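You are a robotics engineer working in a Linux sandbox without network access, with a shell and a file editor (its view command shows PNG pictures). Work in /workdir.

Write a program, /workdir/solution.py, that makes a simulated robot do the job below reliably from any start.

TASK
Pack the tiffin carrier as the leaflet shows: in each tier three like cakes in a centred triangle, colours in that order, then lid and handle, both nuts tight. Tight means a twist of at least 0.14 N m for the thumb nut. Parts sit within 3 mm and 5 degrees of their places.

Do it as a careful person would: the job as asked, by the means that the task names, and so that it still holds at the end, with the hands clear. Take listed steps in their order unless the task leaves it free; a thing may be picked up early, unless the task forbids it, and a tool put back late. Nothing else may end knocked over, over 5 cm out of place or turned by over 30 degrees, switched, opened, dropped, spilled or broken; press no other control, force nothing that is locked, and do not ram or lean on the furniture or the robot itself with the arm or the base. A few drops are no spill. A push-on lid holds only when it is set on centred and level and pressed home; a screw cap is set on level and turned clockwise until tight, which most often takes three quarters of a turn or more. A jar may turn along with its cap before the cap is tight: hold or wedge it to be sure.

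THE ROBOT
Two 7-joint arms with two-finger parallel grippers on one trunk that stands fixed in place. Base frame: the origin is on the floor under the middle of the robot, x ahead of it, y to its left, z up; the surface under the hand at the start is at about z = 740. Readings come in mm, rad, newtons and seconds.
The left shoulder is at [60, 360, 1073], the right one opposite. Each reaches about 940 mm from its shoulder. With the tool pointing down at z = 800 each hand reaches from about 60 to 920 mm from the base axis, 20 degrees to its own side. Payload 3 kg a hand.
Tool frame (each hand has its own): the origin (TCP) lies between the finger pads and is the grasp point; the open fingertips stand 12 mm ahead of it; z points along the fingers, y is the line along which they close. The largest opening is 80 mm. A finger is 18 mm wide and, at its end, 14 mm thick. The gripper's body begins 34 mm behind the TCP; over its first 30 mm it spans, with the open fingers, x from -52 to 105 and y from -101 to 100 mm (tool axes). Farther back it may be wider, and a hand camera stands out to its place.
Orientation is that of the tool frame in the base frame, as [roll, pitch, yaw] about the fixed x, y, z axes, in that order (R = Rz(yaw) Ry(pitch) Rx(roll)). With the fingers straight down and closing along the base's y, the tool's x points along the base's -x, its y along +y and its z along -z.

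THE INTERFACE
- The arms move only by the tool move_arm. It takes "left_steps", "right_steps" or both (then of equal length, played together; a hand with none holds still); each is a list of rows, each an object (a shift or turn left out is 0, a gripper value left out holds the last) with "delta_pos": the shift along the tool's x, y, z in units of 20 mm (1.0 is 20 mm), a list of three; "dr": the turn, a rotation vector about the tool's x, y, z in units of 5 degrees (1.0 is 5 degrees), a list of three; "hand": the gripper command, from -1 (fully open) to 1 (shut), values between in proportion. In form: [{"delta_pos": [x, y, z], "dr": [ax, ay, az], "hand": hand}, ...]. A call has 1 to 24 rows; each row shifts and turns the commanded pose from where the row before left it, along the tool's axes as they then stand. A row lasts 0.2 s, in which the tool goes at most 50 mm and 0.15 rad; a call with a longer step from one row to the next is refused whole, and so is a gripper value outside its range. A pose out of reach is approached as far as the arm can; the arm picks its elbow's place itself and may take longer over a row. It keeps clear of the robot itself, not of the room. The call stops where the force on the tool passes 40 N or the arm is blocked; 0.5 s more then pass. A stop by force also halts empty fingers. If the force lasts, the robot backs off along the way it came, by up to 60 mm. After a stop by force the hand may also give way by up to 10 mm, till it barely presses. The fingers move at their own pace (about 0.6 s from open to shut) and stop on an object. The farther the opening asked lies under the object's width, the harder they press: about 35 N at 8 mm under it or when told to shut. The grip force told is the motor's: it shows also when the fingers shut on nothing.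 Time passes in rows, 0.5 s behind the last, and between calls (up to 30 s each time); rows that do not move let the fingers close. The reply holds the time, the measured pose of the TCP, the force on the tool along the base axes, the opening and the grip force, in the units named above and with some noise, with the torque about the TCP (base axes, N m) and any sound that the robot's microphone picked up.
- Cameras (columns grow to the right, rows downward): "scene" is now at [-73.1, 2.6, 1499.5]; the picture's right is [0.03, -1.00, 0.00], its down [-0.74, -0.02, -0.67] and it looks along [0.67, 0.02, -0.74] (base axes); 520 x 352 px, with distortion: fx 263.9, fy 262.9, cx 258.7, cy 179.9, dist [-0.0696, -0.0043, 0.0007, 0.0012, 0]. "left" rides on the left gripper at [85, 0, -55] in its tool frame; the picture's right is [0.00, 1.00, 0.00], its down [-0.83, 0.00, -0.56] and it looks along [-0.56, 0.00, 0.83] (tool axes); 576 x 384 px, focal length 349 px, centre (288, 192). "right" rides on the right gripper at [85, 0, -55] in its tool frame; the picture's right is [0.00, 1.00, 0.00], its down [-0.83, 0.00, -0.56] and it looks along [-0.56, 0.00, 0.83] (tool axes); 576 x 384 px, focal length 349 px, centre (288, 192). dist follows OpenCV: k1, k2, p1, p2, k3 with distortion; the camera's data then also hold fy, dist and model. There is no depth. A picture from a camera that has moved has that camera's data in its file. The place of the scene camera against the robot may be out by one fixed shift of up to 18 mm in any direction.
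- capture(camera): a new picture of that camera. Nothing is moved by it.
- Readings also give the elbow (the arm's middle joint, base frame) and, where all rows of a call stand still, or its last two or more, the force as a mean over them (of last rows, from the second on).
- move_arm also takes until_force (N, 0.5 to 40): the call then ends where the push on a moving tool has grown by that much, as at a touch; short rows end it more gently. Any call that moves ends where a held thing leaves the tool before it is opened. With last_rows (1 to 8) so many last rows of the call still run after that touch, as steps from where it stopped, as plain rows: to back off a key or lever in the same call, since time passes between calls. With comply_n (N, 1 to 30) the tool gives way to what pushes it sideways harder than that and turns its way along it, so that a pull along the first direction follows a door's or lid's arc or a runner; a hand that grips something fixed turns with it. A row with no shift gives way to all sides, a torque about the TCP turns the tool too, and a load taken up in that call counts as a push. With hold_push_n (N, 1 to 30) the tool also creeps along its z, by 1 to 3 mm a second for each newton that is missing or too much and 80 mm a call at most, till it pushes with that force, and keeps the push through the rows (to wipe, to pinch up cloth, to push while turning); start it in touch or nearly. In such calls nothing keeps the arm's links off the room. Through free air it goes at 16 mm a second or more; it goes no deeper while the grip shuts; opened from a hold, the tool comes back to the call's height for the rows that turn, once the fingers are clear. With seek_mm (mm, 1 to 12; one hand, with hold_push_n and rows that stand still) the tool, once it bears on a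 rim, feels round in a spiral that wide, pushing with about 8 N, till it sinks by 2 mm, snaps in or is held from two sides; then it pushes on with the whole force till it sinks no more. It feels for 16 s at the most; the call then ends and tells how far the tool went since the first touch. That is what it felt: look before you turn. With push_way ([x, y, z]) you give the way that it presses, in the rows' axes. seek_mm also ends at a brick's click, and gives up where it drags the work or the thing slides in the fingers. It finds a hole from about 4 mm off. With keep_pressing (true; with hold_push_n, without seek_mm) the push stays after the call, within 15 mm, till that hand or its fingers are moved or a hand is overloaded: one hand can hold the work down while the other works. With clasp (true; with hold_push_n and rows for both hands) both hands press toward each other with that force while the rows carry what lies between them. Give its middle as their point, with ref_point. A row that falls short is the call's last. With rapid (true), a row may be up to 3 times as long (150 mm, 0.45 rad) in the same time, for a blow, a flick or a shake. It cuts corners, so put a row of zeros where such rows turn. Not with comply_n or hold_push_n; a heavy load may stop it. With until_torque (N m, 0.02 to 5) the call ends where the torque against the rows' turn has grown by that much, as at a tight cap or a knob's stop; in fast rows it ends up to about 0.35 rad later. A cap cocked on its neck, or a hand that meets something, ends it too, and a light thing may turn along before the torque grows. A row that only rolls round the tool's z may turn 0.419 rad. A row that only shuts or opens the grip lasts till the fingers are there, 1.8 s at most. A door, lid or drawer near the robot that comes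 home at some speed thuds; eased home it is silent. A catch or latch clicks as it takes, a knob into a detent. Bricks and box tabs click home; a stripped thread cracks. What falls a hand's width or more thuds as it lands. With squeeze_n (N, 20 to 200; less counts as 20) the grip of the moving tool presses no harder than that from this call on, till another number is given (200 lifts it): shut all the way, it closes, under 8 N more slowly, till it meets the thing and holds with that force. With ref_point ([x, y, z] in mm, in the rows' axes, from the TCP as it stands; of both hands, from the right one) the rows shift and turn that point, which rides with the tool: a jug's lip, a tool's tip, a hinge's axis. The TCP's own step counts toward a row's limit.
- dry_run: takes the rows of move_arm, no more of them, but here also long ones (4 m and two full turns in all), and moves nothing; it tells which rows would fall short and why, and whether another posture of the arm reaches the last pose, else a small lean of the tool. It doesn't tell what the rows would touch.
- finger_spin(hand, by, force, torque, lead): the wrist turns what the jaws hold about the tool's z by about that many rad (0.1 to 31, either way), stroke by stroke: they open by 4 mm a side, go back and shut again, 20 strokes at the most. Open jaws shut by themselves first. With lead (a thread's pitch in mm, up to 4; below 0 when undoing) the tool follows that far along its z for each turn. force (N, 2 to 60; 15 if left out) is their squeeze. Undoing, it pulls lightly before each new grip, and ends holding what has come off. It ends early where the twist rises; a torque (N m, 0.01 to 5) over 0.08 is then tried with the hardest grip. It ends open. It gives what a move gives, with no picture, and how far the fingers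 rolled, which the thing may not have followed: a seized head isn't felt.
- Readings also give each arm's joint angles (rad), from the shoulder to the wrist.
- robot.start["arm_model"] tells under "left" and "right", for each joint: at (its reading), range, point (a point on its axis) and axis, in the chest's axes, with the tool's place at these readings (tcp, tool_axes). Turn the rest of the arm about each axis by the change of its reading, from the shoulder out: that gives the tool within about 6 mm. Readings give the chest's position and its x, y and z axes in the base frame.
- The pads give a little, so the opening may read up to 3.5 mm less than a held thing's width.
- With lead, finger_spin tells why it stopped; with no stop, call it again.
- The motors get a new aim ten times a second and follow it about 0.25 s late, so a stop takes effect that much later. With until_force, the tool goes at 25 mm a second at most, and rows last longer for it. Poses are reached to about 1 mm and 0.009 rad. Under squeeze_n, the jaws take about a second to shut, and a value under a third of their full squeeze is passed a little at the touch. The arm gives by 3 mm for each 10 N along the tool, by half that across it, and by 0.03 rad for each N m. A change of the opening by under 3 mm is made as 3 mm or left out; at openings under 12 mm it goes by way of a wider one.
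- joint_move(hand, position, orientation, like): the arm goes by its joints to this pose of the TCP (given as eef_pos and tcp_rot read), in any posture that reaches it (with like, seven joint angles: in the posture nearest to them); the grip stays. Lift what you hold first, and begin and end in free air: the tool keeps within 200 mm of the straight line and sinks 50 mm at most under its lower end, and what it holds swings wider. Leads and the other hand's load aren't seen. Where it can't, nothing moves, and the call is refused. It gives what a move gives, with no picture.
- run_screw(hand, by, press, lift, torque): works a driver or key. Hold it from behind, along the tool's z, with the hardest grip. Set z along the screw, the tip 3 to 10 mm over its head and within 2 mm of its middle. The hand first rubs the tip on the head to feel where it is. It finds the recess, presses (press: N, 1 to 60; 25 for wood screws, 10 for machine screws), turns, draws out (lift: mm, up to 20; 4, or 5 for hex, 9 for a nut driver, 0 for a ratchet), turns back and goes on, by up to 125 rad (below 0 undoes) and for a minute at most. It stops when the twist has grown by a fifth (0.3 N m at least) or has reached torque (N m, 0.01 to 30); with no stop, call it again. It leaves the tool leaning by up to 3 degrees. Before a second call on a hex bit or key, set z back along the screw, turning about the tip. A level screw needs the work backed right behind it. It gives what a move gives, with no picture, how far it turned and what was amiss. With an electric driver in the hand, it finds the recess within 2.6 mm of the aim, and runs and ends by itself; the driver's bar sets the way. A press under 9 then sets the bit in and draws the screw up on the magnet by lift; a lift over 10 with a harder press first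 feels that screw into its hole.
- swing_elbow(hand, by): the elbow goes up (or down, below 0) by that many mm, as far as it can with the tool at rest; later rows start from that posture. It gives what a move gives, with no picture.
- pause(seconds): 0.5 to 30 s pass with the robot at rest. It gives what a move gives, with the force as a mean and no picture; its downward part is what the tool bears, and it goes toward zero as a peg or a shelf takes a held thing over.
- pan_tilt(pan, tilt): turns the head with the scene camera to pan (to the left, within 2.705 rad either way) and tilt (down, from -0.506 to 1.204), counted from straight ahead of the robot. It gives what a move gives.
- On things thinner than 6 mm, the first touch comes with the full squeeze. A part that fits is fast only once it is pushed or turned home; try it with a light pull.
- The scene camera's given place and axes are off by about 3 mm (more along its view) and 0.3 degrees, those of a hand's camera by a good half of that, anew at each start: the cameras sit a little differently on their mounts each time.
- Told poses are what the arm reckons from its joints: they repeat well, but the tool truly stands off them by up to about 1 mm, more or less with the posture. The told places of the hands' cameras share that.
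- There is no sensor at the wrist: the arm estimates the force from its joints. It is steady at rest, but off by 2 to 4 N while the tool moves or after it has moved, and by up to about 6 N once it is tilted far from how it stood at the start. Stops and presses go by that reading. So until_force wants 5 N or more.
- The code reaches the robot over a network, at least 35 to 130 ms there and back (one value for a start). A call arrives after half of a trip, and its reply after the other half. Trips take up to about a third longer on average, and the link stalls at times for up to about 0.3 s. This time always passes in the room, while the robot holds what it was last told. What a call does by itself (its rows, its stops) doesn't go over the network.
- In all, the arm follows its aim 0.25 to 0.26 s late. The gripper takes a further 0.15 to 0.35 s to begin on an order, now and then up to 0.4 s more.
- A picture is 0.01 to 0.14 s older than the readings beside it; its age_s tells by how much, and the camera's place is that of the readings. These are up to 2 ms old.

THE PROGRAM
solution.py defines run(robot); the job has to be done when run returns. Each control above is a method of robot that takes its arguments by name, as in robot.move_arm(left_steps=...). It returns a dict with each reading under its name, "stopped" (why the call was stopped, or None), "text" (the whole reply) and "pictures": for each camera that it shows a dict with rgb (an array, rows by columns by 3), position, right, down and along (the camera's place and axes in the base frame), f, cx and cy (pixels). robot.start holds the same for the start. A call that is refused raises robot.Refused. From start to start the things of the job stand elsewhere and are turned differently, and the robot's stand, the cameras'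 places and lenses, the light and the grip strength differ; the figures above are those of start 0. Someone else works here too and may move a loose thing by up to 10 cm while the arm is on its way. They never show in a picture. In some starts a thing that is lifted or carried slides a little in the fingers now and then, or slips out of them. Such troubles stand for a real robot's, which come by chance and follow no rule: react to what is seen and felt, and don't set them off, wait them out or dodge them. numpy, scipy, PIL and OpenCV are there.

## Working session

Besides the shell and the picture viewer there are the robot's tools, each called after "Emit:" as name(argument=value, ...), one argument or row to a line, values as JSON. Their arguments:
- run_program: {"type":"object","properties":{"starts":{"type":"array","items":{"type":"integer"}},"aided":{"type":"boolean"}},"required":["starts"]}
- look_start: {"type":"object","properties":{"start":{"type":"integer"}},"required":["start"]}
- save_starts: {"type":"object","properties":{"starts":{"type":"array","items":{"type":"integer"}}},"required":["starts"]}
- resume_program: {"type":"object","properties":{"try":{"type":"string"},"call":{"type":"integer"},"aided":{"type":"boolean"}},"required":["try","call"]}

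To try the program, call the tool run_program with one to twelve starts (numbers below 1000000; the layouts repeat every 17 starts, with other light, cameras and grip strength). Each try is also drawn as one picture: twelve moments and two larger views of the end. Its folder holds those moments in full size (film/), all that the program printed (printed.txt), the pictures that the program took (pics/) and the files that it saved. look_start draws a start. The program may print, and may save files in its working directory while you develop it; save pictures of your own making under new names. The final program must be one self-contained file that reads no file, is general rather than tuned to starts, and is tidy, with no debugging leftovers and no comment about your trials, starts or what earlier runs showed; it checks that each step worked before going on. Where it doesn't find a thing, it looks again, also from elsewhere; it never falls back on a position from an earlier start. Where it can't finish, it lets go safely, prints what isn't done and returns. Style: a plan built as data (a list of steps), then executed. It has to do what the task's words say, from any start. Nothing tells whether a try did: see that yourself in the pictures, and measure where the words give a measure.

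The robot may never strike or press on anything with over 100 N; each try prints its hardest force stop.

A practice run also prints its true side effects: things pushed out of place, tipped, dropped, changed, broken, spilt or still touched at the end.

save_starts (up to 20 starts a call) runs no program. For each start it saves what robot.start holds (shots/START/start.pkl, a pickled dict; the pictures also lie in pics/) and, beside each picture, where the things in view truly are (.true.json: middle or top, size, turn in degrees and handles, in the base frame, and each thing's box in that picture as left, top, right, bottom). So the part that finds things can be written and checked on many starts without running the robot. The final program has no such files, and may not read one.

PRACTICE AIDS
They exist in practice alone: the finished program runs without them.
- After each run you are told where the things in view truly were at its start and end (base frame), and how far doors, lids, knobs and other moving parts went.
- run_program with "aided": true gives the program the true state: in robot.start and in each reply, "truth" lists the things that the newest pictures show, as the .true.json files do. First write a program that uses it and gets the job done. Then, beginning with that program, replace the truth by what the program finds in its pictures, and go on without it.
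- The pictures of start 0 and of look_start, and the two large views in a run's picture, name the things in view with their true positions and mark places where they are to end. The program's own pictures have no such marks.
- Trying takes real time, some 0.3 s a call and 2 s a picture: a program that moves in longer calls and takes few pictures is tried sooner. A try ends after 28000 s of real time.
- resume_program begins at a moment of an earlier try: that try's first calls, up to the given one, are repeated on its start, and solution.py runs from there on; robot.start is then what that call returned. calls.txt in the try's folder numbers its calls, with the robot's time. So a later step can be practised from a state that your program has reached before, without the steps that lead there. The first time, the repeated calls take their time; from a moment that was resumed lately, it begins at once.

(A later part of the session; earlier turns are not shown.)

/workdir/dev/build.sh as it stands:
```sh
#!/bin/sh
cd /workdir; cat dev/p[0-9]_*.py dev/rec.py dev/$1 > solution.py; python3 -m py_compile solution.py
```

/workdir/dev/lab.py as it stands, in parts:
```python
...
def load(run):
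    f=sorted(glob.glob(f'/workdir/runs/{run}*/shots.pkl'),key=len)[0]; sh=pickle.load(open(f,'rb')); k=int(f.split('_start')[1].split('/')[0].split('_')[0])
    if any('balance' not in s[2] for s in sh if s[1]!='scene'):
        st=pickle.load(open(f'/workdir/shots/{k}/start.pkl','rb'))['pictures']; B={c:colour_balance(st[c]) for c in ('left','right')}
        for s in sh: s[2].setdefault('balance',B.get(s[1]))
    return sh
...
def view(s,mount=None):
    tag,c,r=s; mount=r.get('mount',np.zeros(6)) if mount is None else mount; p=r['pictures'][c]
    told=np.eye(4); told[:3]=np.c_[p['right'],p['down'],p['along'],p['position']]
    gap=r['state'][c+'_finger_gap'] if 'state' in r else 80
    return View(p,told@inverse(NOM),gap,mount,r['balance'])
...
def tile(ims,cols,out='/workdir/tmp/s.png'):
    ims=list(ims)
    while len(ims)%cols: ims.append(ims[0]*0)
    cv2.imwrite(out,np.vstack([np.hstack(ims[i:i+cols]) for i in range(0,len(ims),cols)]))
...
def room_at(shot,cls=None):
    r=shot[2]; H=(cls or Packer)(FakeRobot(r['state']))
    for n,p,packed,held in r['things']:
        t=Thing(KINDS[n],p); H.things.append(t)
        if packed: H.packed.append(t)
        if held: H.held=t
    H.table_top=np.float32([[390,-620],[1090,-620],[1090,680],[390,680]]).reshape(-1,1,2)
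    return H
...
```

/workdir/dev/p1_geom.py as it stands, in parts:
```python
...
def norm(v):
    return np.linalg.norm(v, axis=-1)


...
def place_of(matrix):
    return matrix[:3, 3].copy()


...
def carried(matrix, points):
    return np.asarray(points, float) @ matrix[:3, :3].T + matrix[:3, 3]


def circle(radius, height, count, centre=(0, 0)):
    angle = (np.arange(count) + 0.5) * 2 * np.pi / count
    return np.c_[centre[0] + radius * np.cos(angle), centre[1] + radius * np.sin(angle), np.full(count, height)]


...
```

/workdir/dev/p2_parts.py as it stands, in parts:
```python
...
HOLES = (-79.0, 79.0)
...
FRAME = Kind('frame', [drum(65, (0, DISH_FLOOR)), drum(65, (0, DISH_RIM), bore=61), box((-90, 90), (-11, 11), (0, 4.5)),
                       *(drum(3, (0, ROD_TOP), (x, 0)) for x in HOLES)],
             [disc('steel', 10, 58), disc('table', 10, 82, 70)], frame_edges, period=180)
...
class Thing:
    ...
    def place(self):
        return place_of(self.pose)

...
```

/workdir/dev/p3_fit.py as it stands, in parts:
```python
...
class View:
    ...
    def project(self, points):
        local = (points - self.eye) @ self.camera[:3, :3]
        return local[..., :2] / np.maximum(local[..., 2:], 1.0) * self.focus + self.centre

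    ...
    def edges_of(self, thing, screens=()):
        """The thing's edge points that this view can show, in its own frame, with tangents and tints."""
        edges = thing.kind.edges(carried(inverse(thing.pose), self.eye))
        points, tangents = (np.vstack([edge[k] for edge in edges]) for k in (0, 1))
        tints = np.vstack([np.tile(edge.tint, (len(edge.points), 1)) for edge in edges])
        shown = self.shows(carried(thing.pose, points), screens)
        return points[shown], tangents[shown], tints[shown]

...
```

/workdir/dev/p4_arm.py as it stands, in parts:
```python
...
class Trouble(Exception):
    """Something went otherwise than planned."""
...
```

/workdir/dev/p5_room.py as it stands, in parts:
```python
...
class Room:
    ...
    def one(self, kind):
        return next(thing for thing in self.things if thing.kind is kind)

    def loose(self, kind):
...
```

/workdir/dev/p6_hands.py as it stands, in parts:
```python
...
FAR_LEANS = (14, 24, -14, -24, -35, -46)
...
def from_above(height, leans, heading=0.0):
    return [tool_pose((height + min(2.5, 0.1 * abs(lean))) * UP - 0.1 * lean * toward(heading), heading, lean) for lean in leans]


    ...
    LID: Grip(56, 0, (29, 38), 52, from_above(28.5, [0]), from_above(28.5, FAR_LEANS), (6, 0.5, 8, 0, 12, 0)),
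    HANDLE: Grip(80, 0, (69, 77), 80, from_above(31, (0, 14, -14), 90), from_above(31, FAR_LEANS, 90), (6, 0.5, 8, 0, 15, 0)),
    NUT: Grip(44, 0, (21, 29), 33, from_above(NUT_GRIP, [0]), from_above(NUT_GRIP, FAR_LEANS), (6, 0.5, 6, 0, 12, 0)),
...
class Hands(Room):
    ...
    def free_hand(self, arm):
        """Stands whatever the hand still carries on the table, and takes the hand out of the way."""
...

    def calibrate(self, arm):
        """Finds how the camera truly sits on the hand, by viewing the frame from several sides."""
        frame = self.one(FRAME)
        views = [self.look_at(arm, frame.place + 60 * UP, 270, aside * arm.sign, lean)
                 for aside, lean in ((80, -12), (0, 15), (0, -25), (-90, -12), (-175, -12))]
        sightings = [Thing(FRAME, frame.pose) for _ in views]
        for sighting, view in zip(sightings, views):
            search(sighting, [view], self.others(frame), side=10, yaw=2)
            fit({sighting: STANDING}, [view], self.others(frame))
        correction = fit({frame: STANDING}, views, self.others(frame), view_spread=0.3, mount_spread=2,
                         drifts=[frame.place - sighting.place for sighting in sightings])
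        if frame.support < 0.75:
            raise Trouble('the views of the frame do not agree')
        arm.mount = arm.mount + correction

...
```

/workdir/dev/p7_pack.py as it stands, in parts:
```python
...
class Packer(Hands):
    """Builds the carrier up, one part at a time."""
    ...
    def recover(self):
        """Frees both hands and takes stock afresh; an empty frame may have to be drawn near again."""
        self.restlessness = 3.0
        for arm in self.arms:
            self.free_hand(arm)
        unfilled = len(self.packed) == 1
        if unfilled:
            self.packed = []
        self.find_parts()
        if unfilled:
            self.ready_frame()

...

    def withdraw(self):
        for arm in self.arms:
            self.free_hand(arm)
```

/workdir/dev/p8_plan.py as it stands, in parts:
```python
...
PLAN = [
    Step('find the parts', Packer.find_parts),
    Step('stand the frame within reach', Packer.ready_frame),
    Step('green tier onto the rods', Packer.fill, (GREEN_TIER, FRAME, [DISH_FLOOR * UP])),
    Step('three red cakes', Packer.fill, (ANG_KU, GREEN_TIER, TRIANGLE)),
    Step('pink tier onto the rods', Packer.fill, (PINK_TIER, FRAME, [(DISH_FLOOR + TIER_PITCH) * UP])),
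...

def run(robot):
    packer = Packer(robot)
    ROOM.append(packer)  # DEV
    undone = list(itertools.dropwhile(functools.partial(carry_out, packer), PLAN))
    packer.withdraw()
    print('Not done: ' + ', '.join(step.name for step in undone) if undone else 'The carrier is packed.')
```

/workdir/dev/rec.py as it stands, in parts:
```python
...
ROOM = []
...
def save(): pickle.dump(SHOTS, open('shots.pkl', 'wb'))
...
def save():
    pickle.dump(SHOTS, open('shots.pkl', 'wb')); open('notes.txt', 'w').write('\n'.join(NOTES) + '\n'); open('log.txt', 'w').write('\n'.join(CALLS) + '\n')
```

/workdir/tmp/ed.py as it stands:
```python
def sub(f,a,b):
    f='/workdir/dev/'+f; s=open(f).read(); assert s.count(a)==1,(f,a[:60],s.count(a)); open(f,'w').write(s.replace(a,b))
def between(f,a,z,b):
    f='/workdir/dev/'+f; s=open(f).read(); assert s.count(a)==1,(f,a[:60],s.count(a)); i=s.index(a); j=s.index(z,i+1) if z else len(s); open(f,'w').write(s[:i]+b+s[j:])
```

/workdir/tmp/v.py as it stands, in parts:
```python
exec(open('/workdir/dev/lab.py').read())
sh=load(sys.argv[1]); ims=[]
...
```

```bash
cd /workdir; df -h . | tail -1; du -sh runs; cat > tmp/e.py <<'EOF'
exec(open('/workdir/tmp/ed.py').read())
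sub('p6_hands.py', "from_above(31, (0, 14, -14), 90), from_above(31, FAR_LEANS, 90), (6, 0.5, 8, 0, 15, 0))", "from_above(27, (0, 14, -14), 90), from_above(27, FAR_LEANS, 90), (6, 0.5, 14, 0, 15, 0))")
sub('p5_room.py', """        return next(thing for thing in self.things if thing.kind is kind)
""", """        for thing in self.things:
            if thing.kind is kind:
                return thing
        raise Trouble(f'the {kind.name} has not been found')
""")
between('p7_pack.py', "\n    def withdraw(self):", None, "")
sub('p7_pack.py', """        self.restlessness = 3.0
        for arm in self.arms:
            self.free_hand(arm)
""", """        self.restlessness = 3.0
        self.withdraw()
""")
sub('p6_hands.py', """    def calibrate(self, arm):""", """    def withdraw(self):
        for arm in sorted(self.arms, key=lambda arm: arm.place[2]):
            self.free_hand(arm)

    def calibrate(self, arm):""")
between('p8_plan.py', "def run(robot):", None, '''def run(robot):
    packer = Packer(robot)
    ROOM.append(packer)  # DEV
    undone = list(itertools.dropwhile(functools.partial(carry_out, packer), PLAN))
    try:
        packer.withdraw()
    except Trouble as trouble:
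        print(f'The hands are not clear: {trouble}')
    print('Not done: ' + ', '.join(step.name for step in undone) if undone else 'The carrier is packed.')
''')
EOF
python3 tmp/e.py; cat > dev/full.py <<'EOF'
_run = run
def run(robot):
    try: _run(robot)
    finally: save()
EOF
sh dev/build.sh full.py; tail -5 dev/p7_pack.py
```

```text
/dev/vda        252G  3.5G   78G   5% /
2.0G	runs
        arm.settle(grasp())
        self.screw_down(arm, nut, grasp, height / THREAD_PITCH)
        arm.move(raised(arm.pose, 45), stride=12)
        if self.sight_nut(arm, nut, grasp()) > 2.5:
            raise Trouble('the thumb nut is not down on the handle')
```

Emit:
run_program(
  starts=[19,22,24,29],
  aided=true,
)

```text
start 19: the program ran to its end; ended at 2093 s after 1112 calls; force stops 0; side effects: none; picture: runs/044_start19/film.png
truly, at the start (base frame, mm): tiffin frame middle [677.0, -11.0, 830.0], turned -90.0 degrees; tiffin tier middle [809.0, 202.0, 763.0], turned -93.0 degrees; ang ku cake middle [820.0, -49.0, 751.0], turned 128.0 degrees; ang ku cake middle [586.0, -247.0, 757.0], turned 162.0 degrees; ang ku cake middle [466.0, -213.0, 751.0], turned -148.0 degrees; tiffin tier middle [835.0, -278.0, 763.0], turned 91.0 degrees; pandan cup cake middle [715.0, -227.0, 751.0], turned 158.0 degrees; pandan cup cake middle [704.0, -154.0, 751.0], turned -8.0 degrees; pandan cup cake middle [479.0, -372.0, 751.0], turned 136.0 degrees; tiffin tier middle [573.0, 405.0, 763.0], turned -34.0 degrees; apam cake middle [494.0, -12.0, 753.0], turned 30.0 degrees; apam cake middle [832.0, -447.0, 753.0], turned 44.0 degrees; apam cake middle [574.0, -354.0, 759.0], turned -90.0 degrees; tiffin lid middle [579.0, 209.0, 755.0], turned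 -80.0 degrees; tiffin handle middle [579.0, -13.0, 762.0], turned -93.0 degrees; thumb nut middle [863.0, 337.0, 747.0], turned 151.0 degrees
truly, at the end (base frame, mm): tiffin frame middle [633.0, -9.0, 830.0], turned -93.0 degrees; tiffin tier middle [634.0, -10.0, 771.0], turned -94.0 degrees; tiffin tier middle [634.0, -8.0, 813.0], turned 87.0 degrees; tiffin tier middle [634.0, -8.0, 855.0], turned -93.0 degrees; tiffin lid middle [635.0, -8.0, 889.0], turned -103.0 degrees; tiffin handle middle [635.0, -8.0, 926.0], turned -93.0 degrees; thumb nut middle [559.0, 199.0, 747.0], turned 127.0 degrees; thumb nut middle [638.0, 70.0, 917.0], turned -59.0 degrees
second thumb nut: the thumb nut does not go onto the rods
second thumb nut: the thumb nut does not go onto the rods
second thumb nut: the thumb nut cannot be made out in the hand
second thumb nut: the carrier is not where it was
second thumb nut: the thumb nut does not go onto the rods
Not done: second thumb nut

start 22: the program ran to its end; ended at 1796 s after 920 calls; force stops 0; side effects: none; picture: runs/044_start22/film.png
truly, at the start (base frame, mm): tiffin frame middle [653.0, 120.0, 830.0], turned 180.0 degrees; tiffin tier middle [726.0, 321.0, 763.0], turned -86.0 degrees; ang ku cake middle [667.0, -325.0, 751.0], turned 134.0 degrees; ang ku cake middle [448.0, 138.0, 751.0], turned -92.0 degrees; ang ku cake middle [447.0, 30.0, 751.0], turned -4.0 degrees; tiffin tier middle [829.0, -245.0, 763.0], turned -66.0 degrees; pandan cup cake middle [530.0, -311.0, 757.0], turned 79.0 degrees; pandan cup cake middle [466.0, -322.0, 757.0], turned 115.0 degrees; pandan cup cake middle [554.0, -185.0, 757.0], turned 33.0 degrees; tiffin tier middle [606.0, 537.0, 763.0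], turned -172.0 degrees; apam cake middle [648.0, -403.0, 753.0], turned 129.0 degrees; apam cake middle [410.0, -140.0, 753.0], turned -100.0 degrees; apam cake middle [571.0, -26.0, 759.0], turned -141.0 degrees; tiffin lid middle [534.0, 345.0, 755.0], turned -70.0 degrees; tiffin handle middle [517.0, 118.0, 762.0], turned -91.0 degrees; thumb nut middle [766.0, 497.0, 747.0], turned -115.0 degrees
truly, at the end (base frame, mm): tiffin frame middle [652.0, 118.0, 830.0], turned 178.0 degrees; tiffin tier middle [652.0, 117.0, 771.0], turned 178.0 degrees; tiffin tier middle [652.0, 117.0, 813.0], turned -2.0 degrees; tiffin tier middle [652.0, 117.0, 855.0], turned 177.0 degrees; tiffin lid middle [652.0, 117.0, 889.0], turned -93.0 degrees; tiffin handle middle [653.0, 119.0, 926.0], turned 178.0 degrees; thumb nut middle [573.0, 121.0, 917.0], turned -136.0 degrees; thumb nut middle [721.0, 341.0, 747.0], turned 117.0 degrees
second thumb nut: the carrier is not where it was
second thumb nut: the thumb nut does not go onto the rods
second thumb nut: the carrier is not where it was
second thumb nut: the carrier is not where it was
second thumb nut: the carrier is not where it was
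Not done: second thumb nut

start 24: the program ran to its end; ended at 195 s after 92 calls; force stops 0; side effects: none; picture: runs/044_start24/film.png
truly, at the start (base frame, mm): tiffin frame middle [708.0, 16.0, 830.0], turned -5.0 degrees; tiffin tier middle [683.0, 197.0, 763.0], turned -177.0 degrees; ang ku cake middle [529.0, -157.0, 757.0], turned 79.0 degrees; ang ku cake middle [723.0, -341.0, 751.0], turned 35.0 degrees; ang ku cake middle [417.0, -227.0, 751.0], turned 75.0 degrees; tiffin tier middle [756.0, -192.0, 763.0], turned 175.0 degrees; pandan cup cake middle [431.0, -337.0, 751.0], turned -153.0 degrees; pandan cup cake middle [443.0, -39.0, 751.0], turned -3.0 degrees; pandan cup cake middle [496.0, -307.0, 757.0], turned -69.0 degrees; tiffin tier middle [569.0, 528.0, 763.0], turned -27.0 degrees; apam cake middle [582.0, -262.0, 759.0], turned -163.0 degrees; apam cake middle [676.0, -418.0, 753.0], turned 179.0 degrees; apam cake middle [498.0, -399.0, 759.0], turned -59.0 degrees; tiffin lid middle [482.0, 315.0, 755.0], turned -171.0 degrees; tiffin handle middle [491.0, 105.0, 762.0], turned 92.0 degrees; thumb nut middle [784.0, 300.0, 747.0], turned 82.0 degrees
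truly, at the end (base frame, mm): tiffin frame middle [711.0, 16.0, 830.0], turned -8.0 degrees; tiffin tier middle [683.0, 197.0, 763.0], turned -177.0 degrees; ang ku cake middle [529.0, -157.0, 757.0], turned 79.0 degrees; ang ku cake middle [723.0, -341.0, 751.0], turned 35.0 degrees; ang ku cake middle [417.0, -227.0, 751.0], turned 75.0 degrees; tiffin tier middle [756.0, -192.0, 763.0], turned 175.0 degrees; pandan cup cake middle [431.0, -337.0, 751.0], turned -153.0 degrees; pandan cup cake middle [443.0, -39.0, 751.0], turned -3.0 degrees; pandan cup cake middle [496.0, -307.0, 757.0], turned -69.0 degrees; tiffin tier middle [569.0, 528.0, 763.0], turned -27.0 degrees; apam cake middle [582.0, -262.0, 759.0], turned -163.0 degrees; apam cake middle [676.0, -418.0, 753.0], turned 179.0 degrees; apam cake middle [498.0, -399.0, 759.0], turned -59.0 degrees; tiffin lid middle [482.0, 315.0, 755.0], turned -171.0 degrees; tiffin handle middle [491.0, 105.0, 762.0], turned 92.0 degrees; thumb nut middle [658.0, -344.0, 747.0], turned -3.0 degrees
stand the frame within reach: the fingers met something above the frame
stand the frame within reach: the left arm stopped short: the left forearm leant on something, up to 6 N
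stand the frame within reach: the fingers met something above the frame
stand the frame within reach: the left arm stopped short: the left forearm leant on something, up to 9 N
stand the frame within reach: the fingers met something above the frame
The hands are not clear: the left arm stopped short: the left forearm leant on something, up to 8 N
Not done: stand the frame within reach, green tier onto the rods, three red cakes, pink tier onto the rods, three green cakes, cream tier onto the rods, three yellow cakes, lid, handle, first thumb nut, second thumb nut

start 29: the program ran to its end; ended at 1806 s after 818 calls; force stops 0; side effects: none; picture: runs/044_start29/film.png
truly, at the start (base frame, mm): tiffin frame middle [752.0, 35.0, 830.0], turned -162.0 degrees; tiffin tier middle [792.0, 254.0, 763.0], turned -85.0 degrees; ang ku cake middle [658.0, -476.0, 751.0], turned -21.0 degrees; ang ku cake middle [534.0, -199.0, 751.0], turned -67.0 degrees; ang ku cake middle [699.0, -309.0, 755.0], turned -39.0 degrees; tiffin tier middle [783.0, -165.0, 763.0], turned -84.0 degrees; pandan cup cake middle [822.0, -359.0, 751.0], turned -72.0 degrees; pandan cup cake middle [530.0, -294.0, 751.0], turned -82.0 degrees; pandan cup cake middle [736.0, -428.0, 751.0], turned -30.0 degrees; tiffin tier middle [750.0, 513.0, 763.0], turned -104.0 degrees; apam cake middle [494.0, -97.0, 753.0], turned 147.0 degrees; apam cake middle [596.0, -357.0, 759.0], turned -159.0 degrees; apam cake middle [675.0, -387.0, 759.0], turned 5.0 degrees; tiffin lid middle [610.0, 297.0, 755.0], turned -88.0 degrees; tiffin handle middle [591.0, 118.0, 762.0], turned -73.0 degrees; thumb nut middle [524.0, 404.0, 747.0], turned -82.0 degrees
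truly, at the end (base frame, mm): tiffin frame middle [657.0, 80.0, 830.0], turned -174.0 degrees; tiffin tier middle [657.0, 80.0, 771.0], turned 5.0 degrees; tiffin tier middle [657.0, 81.0, 813.0], turned -174.0 degrees; tiffin tier middle [657.0, 80.0, 855.0], turned -175.0 degrees; tiffin lid middle [658.0, 80.0, 889.0], turned -122.0 degrees; tiffin handle middle [658.0, 80.0, 926.0], turned -175.0 degrees; thumb nut middle [735.0, 88.0, 917.0], turned -34.0 degrees; thumb nut middle [574.0, 46.0, 747.0], turned -10.0 degrees
second thumb nut: the carrier is not where it was
second thumb nut: the thumb nut is not on its rod
second thumb nut: there is no way to fetch the thumb nut
second thumb nut: there is no way to fetch the thumb nut
second thumb nut: there is no way to fetch the thumb nut
Not done: second thumb nut
```

```bash
cd /workdir; for r in 19 22; do echo == $r; awk '/stroke/{n=NR} {a[NR]=$0} END{for(i=n+1;i<=NR;i++) print a[i]}' runs/044_start$r/notes.txt | grep -v "^  *thumb nut\|^  *0\.\|sight" | cut -c1-170 | head -48; done
```

```text
== 19
        the twist at the wrist rose to the torque asked for
[128] 1374s r nut gap 41.0 grip 0.0 Fz -1.0 thumb nut [638.63  70.64 908.77] yaw -91.6 in hand [ 0.43 -1.12 60.32] tilt 0.2 sup 1.00/152
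        handle [636.38  -6.92 901.68] yaw -92.5 in hand [42.52 64.07 67.35] tilt 1.2 sup 0.82/173
[128] 1374s l staging gap 80.0 grip 0.0 Fz -0.4 thumb nut [862.32 337.86 740.07] yaw -0.0  tilt 0.0 sup 1.00/152
[130] 1390s l under gap 44.2 grip 0.0 Fz -1.4 thumb nut [863.31 337.94 739.96] yaw -0.0 in hand [14.51  0.5  65.67] tilt 0.0 sup 1.00/152
[130] 1396s l taken gap 25.6 grip 21.9 Fz 0.8 thumb nut [863.73 338.31 740.  ] yaw 0.0 in hand [ 3.18  0.05 16.73] tilt 0.0 sup 1.00/152
        8.00
[132] 1421s l carrier gap 80.0 grip 0.0 Fz -1.8 frame [634.48  -7.13 738.29] yaw -92.0  tilt 0.1 sup 0.64/113
        lid [636.46  -6.37 872.71] yaw -91.6  tilt 0.2 sup 0.85/236
[134] 1431s l under gap 44.2 grip 0.1 Fz 1.5 thumb nut [760.1  340.13 739.87] yaw -0.0 in hand [-0.05  0.61 65.13] tilt 0.0 sup 1.00/152
[134] 1437s l taken gap 25.6 grip 22.1 Fz 0.5 thumb nut [760.75 340.73 740.  ] yaw 0.0 in hand [-0.03 -0.12 15.7 ] tilt 0.0 sup 1.00/152
        1.87
[135] 1447s l carrier gap 25.6 grip 22.2 Fz 0.0 frame [634.54  -6.54 738.21] yaw -92.0  tilt 0.1 sup 0.77/33
        lid [636.56  -6.8  872.85] yaw -91.6 in hand [77.5  15.67 76.69] tilt 0.2 sup 0.85/46
[135] 1450s l aligned gap 25.6 grip 22.2 Fz -0.7 [-0.13 -0.21 -0.26 -0.16  0.21  0.12]
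[136] 1451s l engaged gap 25.3 grip 22.0 Fz -0.7 True
[136] 1451s l carrier gap 25.3 grip 22.0 Fz -0.7 frame [634.37  -6.38 738.21] yaw -92.0  tilt 0.1 sup 0.69/9
        lid [636.45  -6.97 872.94] yaw -91.6 in hand [77.09 15.8  63.12] tilt 0.2 sup 0.88/43
[136] 1454s l twisted gap 25.0 grip 22.2 Fz 5.2 thumb nut [631.91 -86.93 917.97] yaw -71.8 in hand [ 0.03  0.96 17.04] tilt 0.2 sup 1.00/152
[137] 1458s l carrier gap 25.0 grip 22.1 Fz -0.3 frame [634.4   -6.72 738.21] yaw -92.0  tilt 0.1 sup 0.75/24
        lid [636.45  -6.65 872.81] yaw -91.6 in hand [76.2  16.19 72.68] tilt 0.2 sup 0.85/45
[137] 1463s l aligned gap 25.0 grip 21.4 Fz -1.3 [ 0.22  0.79 -0.65 -0.    0.    0.05]
[138] 1465s l engaged gap 25.0 grip 22.1 Fz -0.1 True
[138] 1465s l carrier gap 25.0 grip 22.1 Fz -0.1 frame [634.46  -6.53 738.21] yaw -92.0  tilt 0.1 sup 0.77/10
        lid [636.58  -6.9  872.91] yaw -91.6 in hand [76.61 16.69 62.87] tilt 0.2 sup 0.84/41
[138] 1468s l twisted gap 25.0 grip 22.1 Fz 6.1 thumb nut [631.65 -87.39 918.09] yaw -71.6 in hand [-0.45  0.93 16.82] tilt 0.1 sup 1.00/152
[139] 1472s l carrier gap 25.0 grip 21.7 Fz -2.6 frame [634.53  -6.98 738.21] yaw -92.0  tilt 0.1 sup 0.71/22
        lid [636.52  -6.81 872.98] yaw -91.6 in hand [74.3  15.27 73.27] tilt 0.2 sup 0.87/48
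[139] 1474s l aligned gap 25.0 grip 22.2 Fz -1.3 [-0.08  0.32  0.25  0.22 -0.14 -0.04]
[140] 1476s l engaged gap 25.0 grip 22.1 Fz 0.8 True
[140] 1476s l carrier gap 25.0 grip 22.1 Fz 0.8 frame [634.71  -6.85 738.21] yaw -91.9  tilt 0.1 sup 0.83/10
        lid [636.73  -6.77 873.03] yaw -91.6 in hand [76.6  16.48 63.24] tilt 0.2 sup 0.86/43
[140] 1479s l twisted gap 25.0 grip 21.9 Fz 5.6 thumb nut [631.74 -87.04 918.17] yaw -71.7 in hand [-0.67  1.08 16.73] tilt 0.7 sup 1.00/152
[141] 1482s l carrier gap 25.0 grip 22.0 Fz -0.1 frame [634.7   -7.26 738.21] yaw -91.9  tilt 0.1 sup 0.75/24
        lid [636.67  -6.73 872.8 ] yaw -91.6 in hand [76.02 16.04 73.28] tilt 0.2 sup 0.88/46
[141] 1486s l aligned gap 25.0 grip 21.9 Fz 1.2 [-0.01 -0.06 -0.35 -0.06  0.2  -0.13]
[142] 1488s l engaged gap 25.0 grip 21.8 Fz -1.2 True
[142] 1488s l carrier gap 25.0 grip 21.8 Fz -1.2 frame [634.55  -7.55 738.21] yaw -92.0  tilt 0.1 sup 0.92/12
        lid [636.49  -6.75 872.94] yaw -91.6 in hand [77.3  16.4  63.33] tilt 0.2 sup 0.85/41
[142] 1491s l twisted gap 25.0 grip 21.7 Fz 6.7 thumb nut [631.78 -88.69 917.89] yaw -71.9 in hand [-0.6   0.99 16.91] tilt 0.1 sup 1.00/152
[143] 1494s l carrier gap 25.0 grip 21.7 Fz -0.9 frame [634.48  -7.67 738.21] yaw -92.0  tilt 0.1 sup 0.77/23
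        lid [636.39  -6.77 872.91] yaw -91.6 in hand [75.57 15.53 72.9 ] tilt 0.2 sup 0.87/47
[143] 1500s l aligned gap 25.0 grip 22.3 Fz -0.4 [ 0.35  0.01 -0.82 -0.28 -0.27 -0.22]
[144] 1502s l engaged gap 25.0 grip 21.8 Fz 0.7 True
[144] 1502s l carrier gap 25.0 grip 21.8 Fz 0.7 frame [634.69  -7.57 738.21] yaw -91.9  tilt 0.1 sup 0.92/12
        lid [636.67  -6.95 872.95] yaw -91.6 in hand [77.46 16.93 63.15] tilt 0.2 sup 0.87/41
[144] 1505s l twisted gap 25.0 grip 22.0 Fz 4.7 thumb nut [631.78 -88.66 918.17] yaw -71.7 in hand [-0.45  0.97 16.83] tilt 0.4 sup 1.00/152
[145] 1508s l carrier gap 25.0 grip 21.4 Fz -1.2 frame [634.64  -7.65 738.21] yaw -92.0  tilt 0.1 sup 0.72/23
== 22
        the twist at the wrist rose to the torque asked for
[121] 1242s l nut gap 40.0 grip 0.0 Fz 0.3 thumb nut [573.42 120.21 910.17] yaw -0.7 in hand [ 0.46 -0.17 61.43] tilt 0.5 sup 0.93/141
        handle [653.15 117.65 903.74] yaw -2.3 in hand [-41.66 -67.91  67.9 ] tilt 0.1 sup 0.84/279
[121] 1242s l staging gap 40.0 grip 0.0 Fz 0.3 thumb nut [772.75  -6.63 740.17] yaw -0.0  tilt 0.0 sup 1.00/206
[123] 1275s l under gap 44.0 grip 0.1 Fz 1.7 thumb nut [771.63  -7.32 740.18] yaw 0.0 in hand [25.41  0.35 62.82] tilt 0.0 sup 1.00/206
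[123] 1281s l taken gap 25.0 grip 24.7 Fz 0.7 thumb nut [771.47  -7.44 740.  ] yaw 0.0 in hand [ 5.01  0.08 16.71] tilt 0.0 sup 1.00/206
        34.19
[125] 1310s l carrier gap 79.7 grip 0.1 Fz 1.5 frame [652.44 118.36 740.69] yaw -1.3  tilt 0.2 sup 0.50/61
        lid [651.98 115.22 874.66] yaw -0.8  tilt 0.1 sup 0.92/265
[127] 1321s l under gap 43.7 grip 0.2 Fz 0.5 thumb nut [741.15 319.55 740.08] yaw -0.0 in hand [ 0.86  0.18 66.01] tilt 0.0 sup 1.00/206
[127] 1326s l taken gap 25.0 grip 24.5 Fz 1.5 thumb nut [741.   319.44 740.  ] yaw 0.0 in hand [-0.64  0.07 15.6 ] tilt 0.0 sup 1.00/206
        1.60
[128] 1333s l carrier gap 25.0 grip 25.4 Fz 0.5 frame [653.57 117.77 740.8 ] yaw -1.4  tilt 0.2 sup 0.49/31
        lid [651.87 115.44 874.64] yaw -0.8 in hand [ 59.75 -53.14  78.14] tilt 0.1 sup 0.59/23
TROUBLE 1332.6 the carrier is not where it was
[140] 1394s l carrier gap 79.9 grip 0.0 Fz 1.3 frame [653.32 118.18 740.79] yaw -1.7  tilt 0.2 sup 0.41/49
        lid [651.95 115.07 874.75] yaw -0.8  tilt 0.1 sup 0.92/264
[142] 1401s l carrier gap 79.9 grip 0.1 Fz 0.7 frame [652.63 118.24 740.73] yaw -1.6  tilt 0.2 sup 0.53/63
        lid [651.93 115.06 874.73] yaw -0.8  tilt 0.1 sup 0.91/265
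[144] 1412s l under gap 43.9 grip 0.1 Fz 0.8 thumb nut [740.9  320.47 740.07] yaw -0.0 in hand [-0.41 -0.03 65.83] tilt 0.0 sup 1.00/228
[144] 1418s l taken gap 26.0 grip 24.7 Fz 0.2 thumb nut [740.9  320.46 740.  ] yaw 0.0 in hand [ 0.17  0.15 15.3 ] tilt 0.0 sup 1.00/228
        3.04
[145] 1424s l carrier gap 26.0 grip 24.9 Fz 0.3 frame [652.78 118.54 740.74] yaw -1.5  tilt 0.2 sup 0.61/33
        lid [652.08 115.22 874.74] yaw -0.8 in hand [ 67.28 -42.04  76.56] tilt 0.1 sup 0.67/22
[145] 1426s l aligned gap 26.0 grip 25.7 Fz -0.6 [-0.28 -0.01 -0.26  0.13 -0.13 -0.25]
[146] 1428s l engaged gap 26.0 grip 24.5 Fz 2.4 True
[146] 1428s l carrier gap 26.0 grip 24.5 Fz 2.4 frame [652.56 118.71 740.74] yaw -1.5  tilt 0.2 sup 0.52/14
        lid [652.25 115.19 874.76] yaw -0.8 in hand [ 68.22 -42.51  60.65] tilt 0.1 sup 0.65/22
[146] 1431s l twisted gap 26.0 grip 24.7 Fz 6.0 thumb nut [733.1  116.18 921.2 ] yaw -21.8 in hand [ 0.92  0.13 13.99] tilt 0.6 sup 1.00/228
[147] 1434s l carrier gap 26.0 grip 24.5 Fz -1.2 frame [652.09 118.97 740.71] yaw -1.5  tilt 0.2 sup 0.60/30
        lid [652.22 115.26 874.76] yaw -0.8 in hand [ 66.99 -43.3   72.  ] tilt 0.1 sup 0.65/22
[147] 1437s l aligned gap 26.0 grip 24.9 Fz -0.4 [ 0.43  0.03 -0.57  0.03  0.02  0.1 ]
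[148] 1439s l engaged gap 26.0 grip 24.8 Fz 0.6 True
[148] 1439s l carrier gap 26.0 grip 24.8 Fz 0.6 frame [652.   118.87 740.71] yaw -1.5  tilt 0.2 sup 0.68/17
        lid [652.13 115.15 874.77] yaw -0.8 in hand [ 67.4  -42.08  60.1 ] tilt 0.1 sup 0.66/23
[148] 1442s l twisted gap 26.0 grip 24.4 Fz 4.5 thumb nut [731.44 117.35 921.25] yaw -21.5 in hand [ 0.68 -0.15 13.94] tilt 0.9 sup 1.00/228
[149] 1445s l carrier gap 26.0 grip 25.2 Fz -0.2 frame [651.73 118.86 740.72] yaw -1.5  tilt 0.2 sup 0.53/25
        lid [651.93 114.99 874.77] yaw -0.8 in hand [ 67.11 -42.96  71.07] tilt 0.1 sup 0.68/23
[149] 1447s l aligned gap 26.0 grip 25.6 Fz 0.0 [ 0.38  0.18  0.21 -0.25  0.1  -0.15]
[150] 1449s l engaged gap 26.0 grip 24.9 Fz 0.5 True
[150] 1449s l carrier gap 26.0 grip 24.9 Fz 0.5 frame [651.89 119.17 740.72] yaw -1.4  tilt 0.2 sup 0.62/16
        lid [652.26 115.29 874.79] yaw -0.8 in hand [ 67.59 -42.25  59.85] tilt 0.1 sup 0.63/22
[150] 1452s l twisted gap 26.0 grip 25.1 Fz 5.7 thumb nut [731.61 117.29 921.44] yaw -21.4 in hand [ 0.97  0.11 13.66] tilt 0.2 sup 1.00/228
[151] 1456s l carrier gap 26.0 grip 25.0 Fz 0.6 frame [651.88 119.02 740.72] yaw -1.5  tilt 0.2 sup 0.57/26
        lid [651.94 115.27 874.79] yaw -0.8 in hand [ 67.62 -42.84  70.21] tilt 0.1 sup 0.65/22
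[151] 1457s l aligned gap 26.0 grip 24.1 Fz -0.2 [ 0.07 -0.33  0.52 -0.22  0.1  -0.19]
[152] 1459s l engaged gap 26.0 grip 24.9 Fz -0.1 True
[152] 1459s l carrier gap 26.0 grip 24.9 Fz -0.1 frame [651.96 119.06 740.72] yaw -1.4  tilt 0.2 sup 0.58/14
```

```bash
cd /workdir; cat tmp/v.py; cat > tmp/t30.py <<'EOF'
exec(open('/workdir/dev/lab.py').read())
ims=[]
for run,ks in eval(sys.argv[1]):
    sh=load(run)
    for k in ks:
        v=view(sh[k]); H=room_at(sh[k]); f=H.one(FRAME)
        tips=carried(f.pose,[(x,0,178) for x in HOLES]); tip=min(tips,key=lambda p:norm(p-place_of(v.tool))); u=v.project(tip[None])[0]
        z=min(6,norm(tip-v.eye)/v.focus*12); M=np.array([[z,0,160-u[0]*z],[0,z,160-u[1]*z]])
        im=cv2.warpAffine(sh[k][2]['pictures'][sh[k][1]]['rgb'][...,::-1],M,(320,320),flags=cv2.INTER_CUBIC)
        P,T,W=v.edges_of(f,H.things)
        for q in v.project(carried(f.pose,P))[::2]: cv2.circle(im,tuple((q*z+M[:,2]).round().astype(int).tolist()),1,(0,0,255),-1)
        ims.append(np.ascontiguousarray(im[::-1,::-1])); cv2.putText(ims[-1],f'{run[-2:]} {k}',(5,15),0,.5,(0,255,255))
tile(ims,4)
EOF
python3 tmp/t30.py "[('044_start19',[123,132,135,136]),('044_start22',[116,125,128,146])]"
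```

```text
exec(open('/workdir/dev/lab.py').read())
sh=load(sys.argv[1]); ims=[]
for i in eval(sys.argv[2]):
    H=room_at(sh[i]); v=view(sh[i]); things=[t for t in H.things if t.kind.edges] if len(sys.argv)>5 else []
    im=draw(v,things,zoom=float(sys.argv[4])); cv2.putText(im,str(i),(5,25),0,.8,(0,255,255),2); ims.append(im)
tile(ims,int(sys.argv[3]))
```

View /workdir/tmp/s.png

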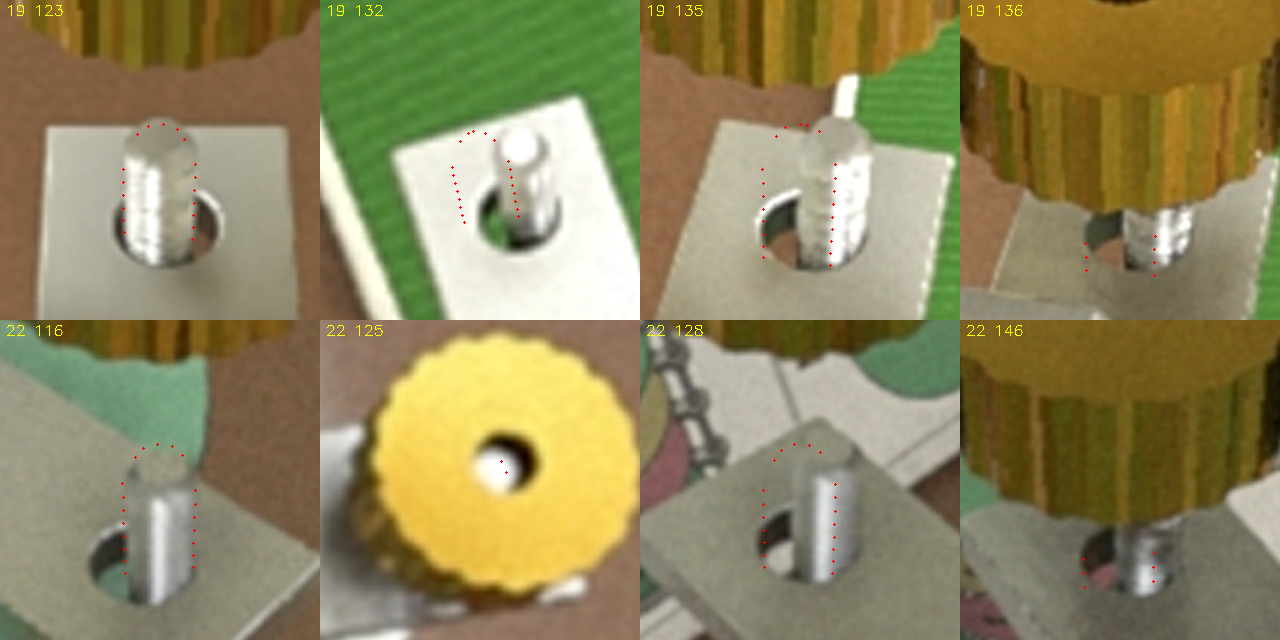

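```bash
cd /workdir; awk '/stroke/{n=NR} {a[NR]=$0} END{for(i=n+1;i<=NR;i++) print a[i]}' runs/044_start29/notes.txt | grep -v "^  *0\.\|sight" | cut -c1-150 | head -64 | tail -50; echo; head -20 runs/044_start24/notes.txt | cut -c1-170;  sed -n 14,30p runs/044_start24/log.txt | cut -c1-250
```

```text
        the twist at the wrist rose to the torque asked for
[126] 1301s l nut gap 40.0 grip 0.0 Fz 2.1 thumb nut [735.08  88.61 909.57] yaw -161.9 in hand [ 1.58  0.9  61.33] tilt 0.2 sup 0.91/139
        handle [659.14  66.88 904.14] yaw -162.2 in hand [42.13 68.69 66.65] tilt 0.5 sup 0.30/60
[126] 1301s l staging gap 40.0 grip 0.0 Fz 2.1 thumb nut [888.23 -61.88 739.95] yaw 0.0  tilt 0.0 sup 1.00/228
[128] 1323s r under gap 43.8 grip 0.1 Fz 1.2 thumb nut [889.1  -61.82 740.07] yaw -0.0 in hand [-47.3   -0.52  50.69] tilt 0.0 sup 1.00/228
        thumb nut [889.06 -61.89 740.17] yaw -0.0 in hand [-47.28  -0.48  50.56] tilt 0.0 sup 1.00/76
[128] 1329s r taken gap 25.0 grip 33.3 Fz 2.7 thumb nut [889.02 -61.86 740.  ] yaw -0.0 in hand [-9.8   0.21 14.89] tilt 0.0 sup 1.00/228
        66.32
[130] 1357s l carrier gap 40.0 grip 0.0 Fz 1.6 frame [654.63  72.26 739.53] yaw -161.7  tilt 0.1 sup 0.25/40
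        lid [654.68  74.1  874.12] yaw -162.2  tilt 0.1 sup 0.13/36
TROUBLE 1357.4 the carrier is not where it was
[142] 1407s l carrier gap 80.0 grip 0.1 Fz 2.7 frame [655.93  77.17 739.52] yaw -161.7  tilt 0.1 sup 0.04/3
        lid [657.18  80.   873.74] yaw -162.2  tilt 0.1 sup 0.88/254
[144] 1421s l carrier gap 80.0 grip 0.1 Fz 2.0 frame [656.89  79.04 739.5 ] yaw -161.3  tilt 0.2 sup 0.38/58
        lid [657.21  79.95 874.22] yaw -162.2  tilt 0.1 sup 0.90/254
[146] 1431s r under gap 44.2 grip 0.0 Fz 1.1 thumb nut [ 779.78 -179.99  740.1 ] yaw 0.0 in hand [-0.37 -0.07 64.7 ] tilt 0.0 sup 1.00/228
        thumb nut [ 780.36 -180.05  740.34] yaw -0.0 in hand [-0.69 -0.55 64.46] tilt 0.0 sup 1.00/76
[146] 1437s r taken gap 25.0 grip 32.9 Fz 2.6 thumb nut [ 779.99 -180.08  740.  ] yaw -0.0 in hand [ 0.37  0.15 14.8 ] tilt 0.0 sup 1.00/228
        8.73
        thumb nut [581.99  52.74 936.36] yaw 18.9 in hand [ 0.28 -0.16 14.04] tilt 0.2 sup 0.75/49
        thumb nut [583.58  56.82 933.86] yaw 18.9 in hand [-4.1  -0.2  16.55] tilt 2.6 sup 0.75/48
[147] 1446s l carrier gap 80.0 grip 0.1 Fz 1.9 frame [656.99  80.23 739.42] yaw -160.7  tilt 0.2 sup 0.42/68
        lid [657.56  80.17 874.57] yaw -162.2  tilt 0.1 sup 0.87/85
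[147] 1451s r aligned gap 25.0 grip 33.4 Fz 0.7 [ 0.7  -0.65  0.56 -0.02 -0.13 -0.03]
        thumb nut [582.08  54.23 912.82] yaw 19.4 in hand [ 0.16 -0.19 14.08] tilt 0.3 sup 0.70/45
        thumb nut [583.97  59.08 909.85] yaw 19.3 in hand [-5.04 -0.27 17.06] tilt 3.0 sup 0.66/42
[148] 1453s r engaged gap 25.0 grip 32.8 Fz 1.0 False
        thumb nut [582.08  54.23 912.82] yaw 19.4 in hand [ 0.16 -0.19 14.08] tilt 0.3 sup 1.00/228
[148] 1453s l carrier gap 80.0 grip 0.0 Fz 1.6 frame [657.28  80.7  739.44] yaw -160.8  tilt 0.2 sup 0.35/37
        lid [657.68  80.58 874.69] yaw -162.2  tilt 0.1 sup 0.83/77
[148] 1453s r seated gap 25.0 grip 32.8 Fz 1.0 [ 80.07  -0.11 173.22]
[150] 1466s r nut gap 43.8 grip 0.0 Fz 3.2 thumb nut [578.61  54.56 915.01] yaw -160.8 in hand [ 0.74  4.18 60.99] tilt 0.6 sup 0.27/41
        handle [660.06  74.59 904.54] yaw -162.3 in hand [-38.03 -70.21  71.35] tilt 0.7 sup 0.30/100
TROUBLE 1465.9 the thumb nut is not on its rod
[162] 1518s l carrier gap 80.0 grip 0.0 Fz 3.6 frame [658.04  80.1  739.44] yaw -160.7  tilt 0.2 sup 0.04/5
        lid [657.1   80.24 874.01] yaw -162.2  tilt 0.0 sup 0.85/241
[162] 1518s l staging gap 80.0 grip 0.0 Fz 3.6 thumb nut [572.04  45.8  739.9 ] yaw 0.0  tilt 0.0 sup 0.96/138
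TROUBLE 1551.7 there is no way to fetch the thumb nut
[175] 1629s l carrier gap 80.0 grip 0.1 Fz 2.3 frame [658.45  80.82 739.44] yaw -160.6  tilt 0.2 sup 0.03/4
        lid [657.14  80.07 873.78] yaw -162.2  tilt 0.0 sup 0.85/240
[175] 1629s l staging gap 80.0 grip 0.1 Fz 2.3 thumb nut [571.91  45.8  739.9 ] yaw 0.0  tilt 0.0 sup 0.96/137
TROUBLE 1662.5 there is no way to fetch the thumb nut
[188] 1739s l carrier gap 80.0 grip 0.1 Fz 1.7 frame [658.97  81.31 739.44] yaw -160.5  tilt 0.2 sup 0.06/8
        lid [657.28  80.16 873.78] yaw -162.2  tilt 0.0 sup 0.85/240
[188] 1739s l staging gap 80.0 grip 0.1 Fz 1.7 thumb nut [572.32  45.8  739.88] yaw -0.0  tilt 0.0 sup 0.96/139
TROUBLE 1772.7 there is no way to fetch the thumb nut

[9] 58s l under gap 24.0 grip 0.1 Fz -1.8 frame [707.77  12.85 740.31] yaw -5.1 in hand [ -0.17 -62.48  70.74] tilt 0.1 sup 0.80/1189
        frame [706.41  13.89 740.57] yaw -5.1 in hand [  1.5  -62.85  70.48] tilt 0.2 sup 0.91/171
TROUBLE 62.1 the fingers met something above the frame
TROUBLE 63.7 the left arm stopped short: the left forearm leant on something, up to 6 N
[19] 122s l under gap 24.2 grip 0.0 Fz 0.1 frame [708.22  12.82 740.3 ] yaw -5.7 in hand [  0.65 -63.88  71.14] tilt 0.3 sup 0.84/1252
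        frame [706.6   14.04 740.39] yaw -5.5 in hand [  2.62 -64.35  71.03] tilt 0.2 sup 0.94/174
TROUBLE 126.3 the fingers met something above the frame
TROUBLE 128.0 the left arm stopped short: the left forearm leant on something, up to 9 N
[29] 189s l under gap 23.8 grip 0.1 Fz -0.8 frame [709.15  12.81 740.22] yaw -6.4 in hand [ -0.21 -63.59  71.28] tilt 0.1 sup 0.85/1269
        frame [708.58  14.24 740.47] yaw -7.1 in hand [  1.26 -63.15  71.03] tilt 0.2 sup 0.96/177
TROUBLE 193.1 the fingers met something above the frame
[7] 50.4 l move_arm n16   -> [684.3  17.7 960.2] h 1.9 t 18.0 F [1.8 0.7 0.5] M [-0.18  0.04 -0.04] gap 80.0 grip 0.1  <left joints allow a turn about the tool's z of: [4.363, -1.745]>
[7] 51.4 l move_arm n2   -> [686.2  18.4 959.1] h 1.9 t 17.9 F [1.5 0.2 1.7] M [-0.19  0.   -0.04] gap 80.0 grip 0.1  <left joints allow a turn about the tool's z of: [4.363, -1.745]>
[8] 54.8 l move_arm n11   -> [756.2  53.8 901.9] h -49.8 t 0.2 F [0.5 1.5 0.2] M [-0.23 -0.08 -0.06] gap 80.0 grip 0.0  <left joints allow a turn about the tool's z of: [3.491, -2.793]>
[8] 56.2 l move_arm n4   -> [755.4  53.4 810.3] h -49.7 t 0.3 F [0.8 1.2 0.3] M [-0.22  0.03 -0.04] gap 80.0 grip 0.0  <left joints allow a turn about the tool's z of: [3.491, -2.793]>
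[8] 57.8 l move_arm n2 [24.0]  -> [755.9  53.3 810.7] h -50.1 t 0.3 F [ 0.5  2.3 -1.8] M [-0.33  0.03 -0.05] gap 24.0 grip 0.1  <left joints allow a turn about the tool's z of: [3.491, -2.793]>
[9] 59.3 l move_arm n4   -> [755.4  53.8 789.2] h -50.1 t 0.3 F [ 1.4  3.  -0.6] M [-0.45  0.09 -0.06] gap 24.0 grip 0.0  <left joints allow a turn about the tool's z of: [3.491, -2.793]>
[9] 62.1 l move_arm n11  {'until_force': 8} -> [756.2  53.1 762.1] h -50.4 t 0.6 F [0.2 1.5 2.1] M [-0.24 -0.03 -0.13] gap 24.0 grip 0.2  <left joints allow a turn about the tool's z of: [3.491, -2.793]> <the left forearm leant on something, up to 9 
[9] 63.7 l move_arm n5   -> [755.3  53.4 897.3] h -50.4 t 0.5 F [0.9 0.3 0.6] M [-0.05  0.07 -0.03] gap 24.0 grip 0.1  <left joints allow a turn about the tool's z of: [3.491, -2.793]> <the left forearm leant on something, up to 6 N: >
[9] 67.7 l move_arm n16   -> [ 449.9  519.8 1110.3] h 0.0 t 0.4 F [ 0.7  2.7 -0.1] M [-0.3  -0.02 -0.05] gap 24.0 grip 0.1  <left joints allow a turn about the tool's z of: [4.189, -2.618]>
[9] 69.5 l move_arm n2 [80.0]  -> [ 449.9  519.8 1110.4] h 0.0 t 0.2 F [0.7 2.6 0. ] M [-0.3  -0.03 -0.06] gap 79.9 grip 0.1  <left joints allow a turn about the tool's z of: [4.189, -2.618]>
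[9] 71.0 l move_arm n4   -> [ 470.6  449.7 1105.2] h 0.1 t 18.1 F [ 0.2  1.9 -1. ] M [-0.29  0.02  0.09] gap 79.9 grip 0.1  <left joints allow a turn about the tool's z of: [3.491, -2.269]>
[10] 73.2 l move_arm n7   -> [ 699.6  449.1 1104.2] h -0.3 t 8.1 F [ 1.4  2.3 -0.2] M [-0.31  0.07  0.01] gap 79.9 grip 0.0  <left joints allow a turn about the tool's z of: [3.665, -2.269]>
[11] 75.5 l move_arm n8   -> [ 680.9  170.1 1105.7] h 0.4 t 8.1 F [0.1 1.5 0.2] M [-0.17 -0.07 -0.02] gap 79.9 grip 0.1  <left joints allow a turn about the tool's z of: [4.014, -1.92]>
[12] 77.6 l move_arm n7   -> [ 470.7  170.9 1104.6] h 0.1 t 18.0 F [1.2 1.8 0.1] M [-0.25  0.02  0.07] gap 79.9 grip 0.1  <left joints allow a turn about the tool's z of: [4.014, -1.745]>
[13] 80.4 l move_arm n10   -> [ 450.8  520.2 1108.9] h -0.3 t 0.2 F [-0.9  0.8 -1.1] M [-0.21 -0.18 -0.08] gap 79.9 grip 0.1  <left joints allow a turn about the tool's z of: [4.189, -2.443]>
[13] 81.4 r move_arm n2 [80.0]  -> [ 451.  -519.3 1107.6] h 0.2 t 0.3 F [ 0.9 -0.8 -0.1] M [ 0.18 -0.02 -0.13] gap 80.0 grip 0.0  <right joints allow a turn about the tool's z of: [2.443, -4.189]>
[13] 83.3 r move_arm n6   -> [ 470.8 -360.2 1105.2] h -0.2 t 17.9 F [ 0.4 -1.1 -0.2] M [ 0.13 -0.18 -0.15] gap 80.0 grip 0.1  <right joints allow a turn about the tool's z of: [2.094, -4.712]>
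```

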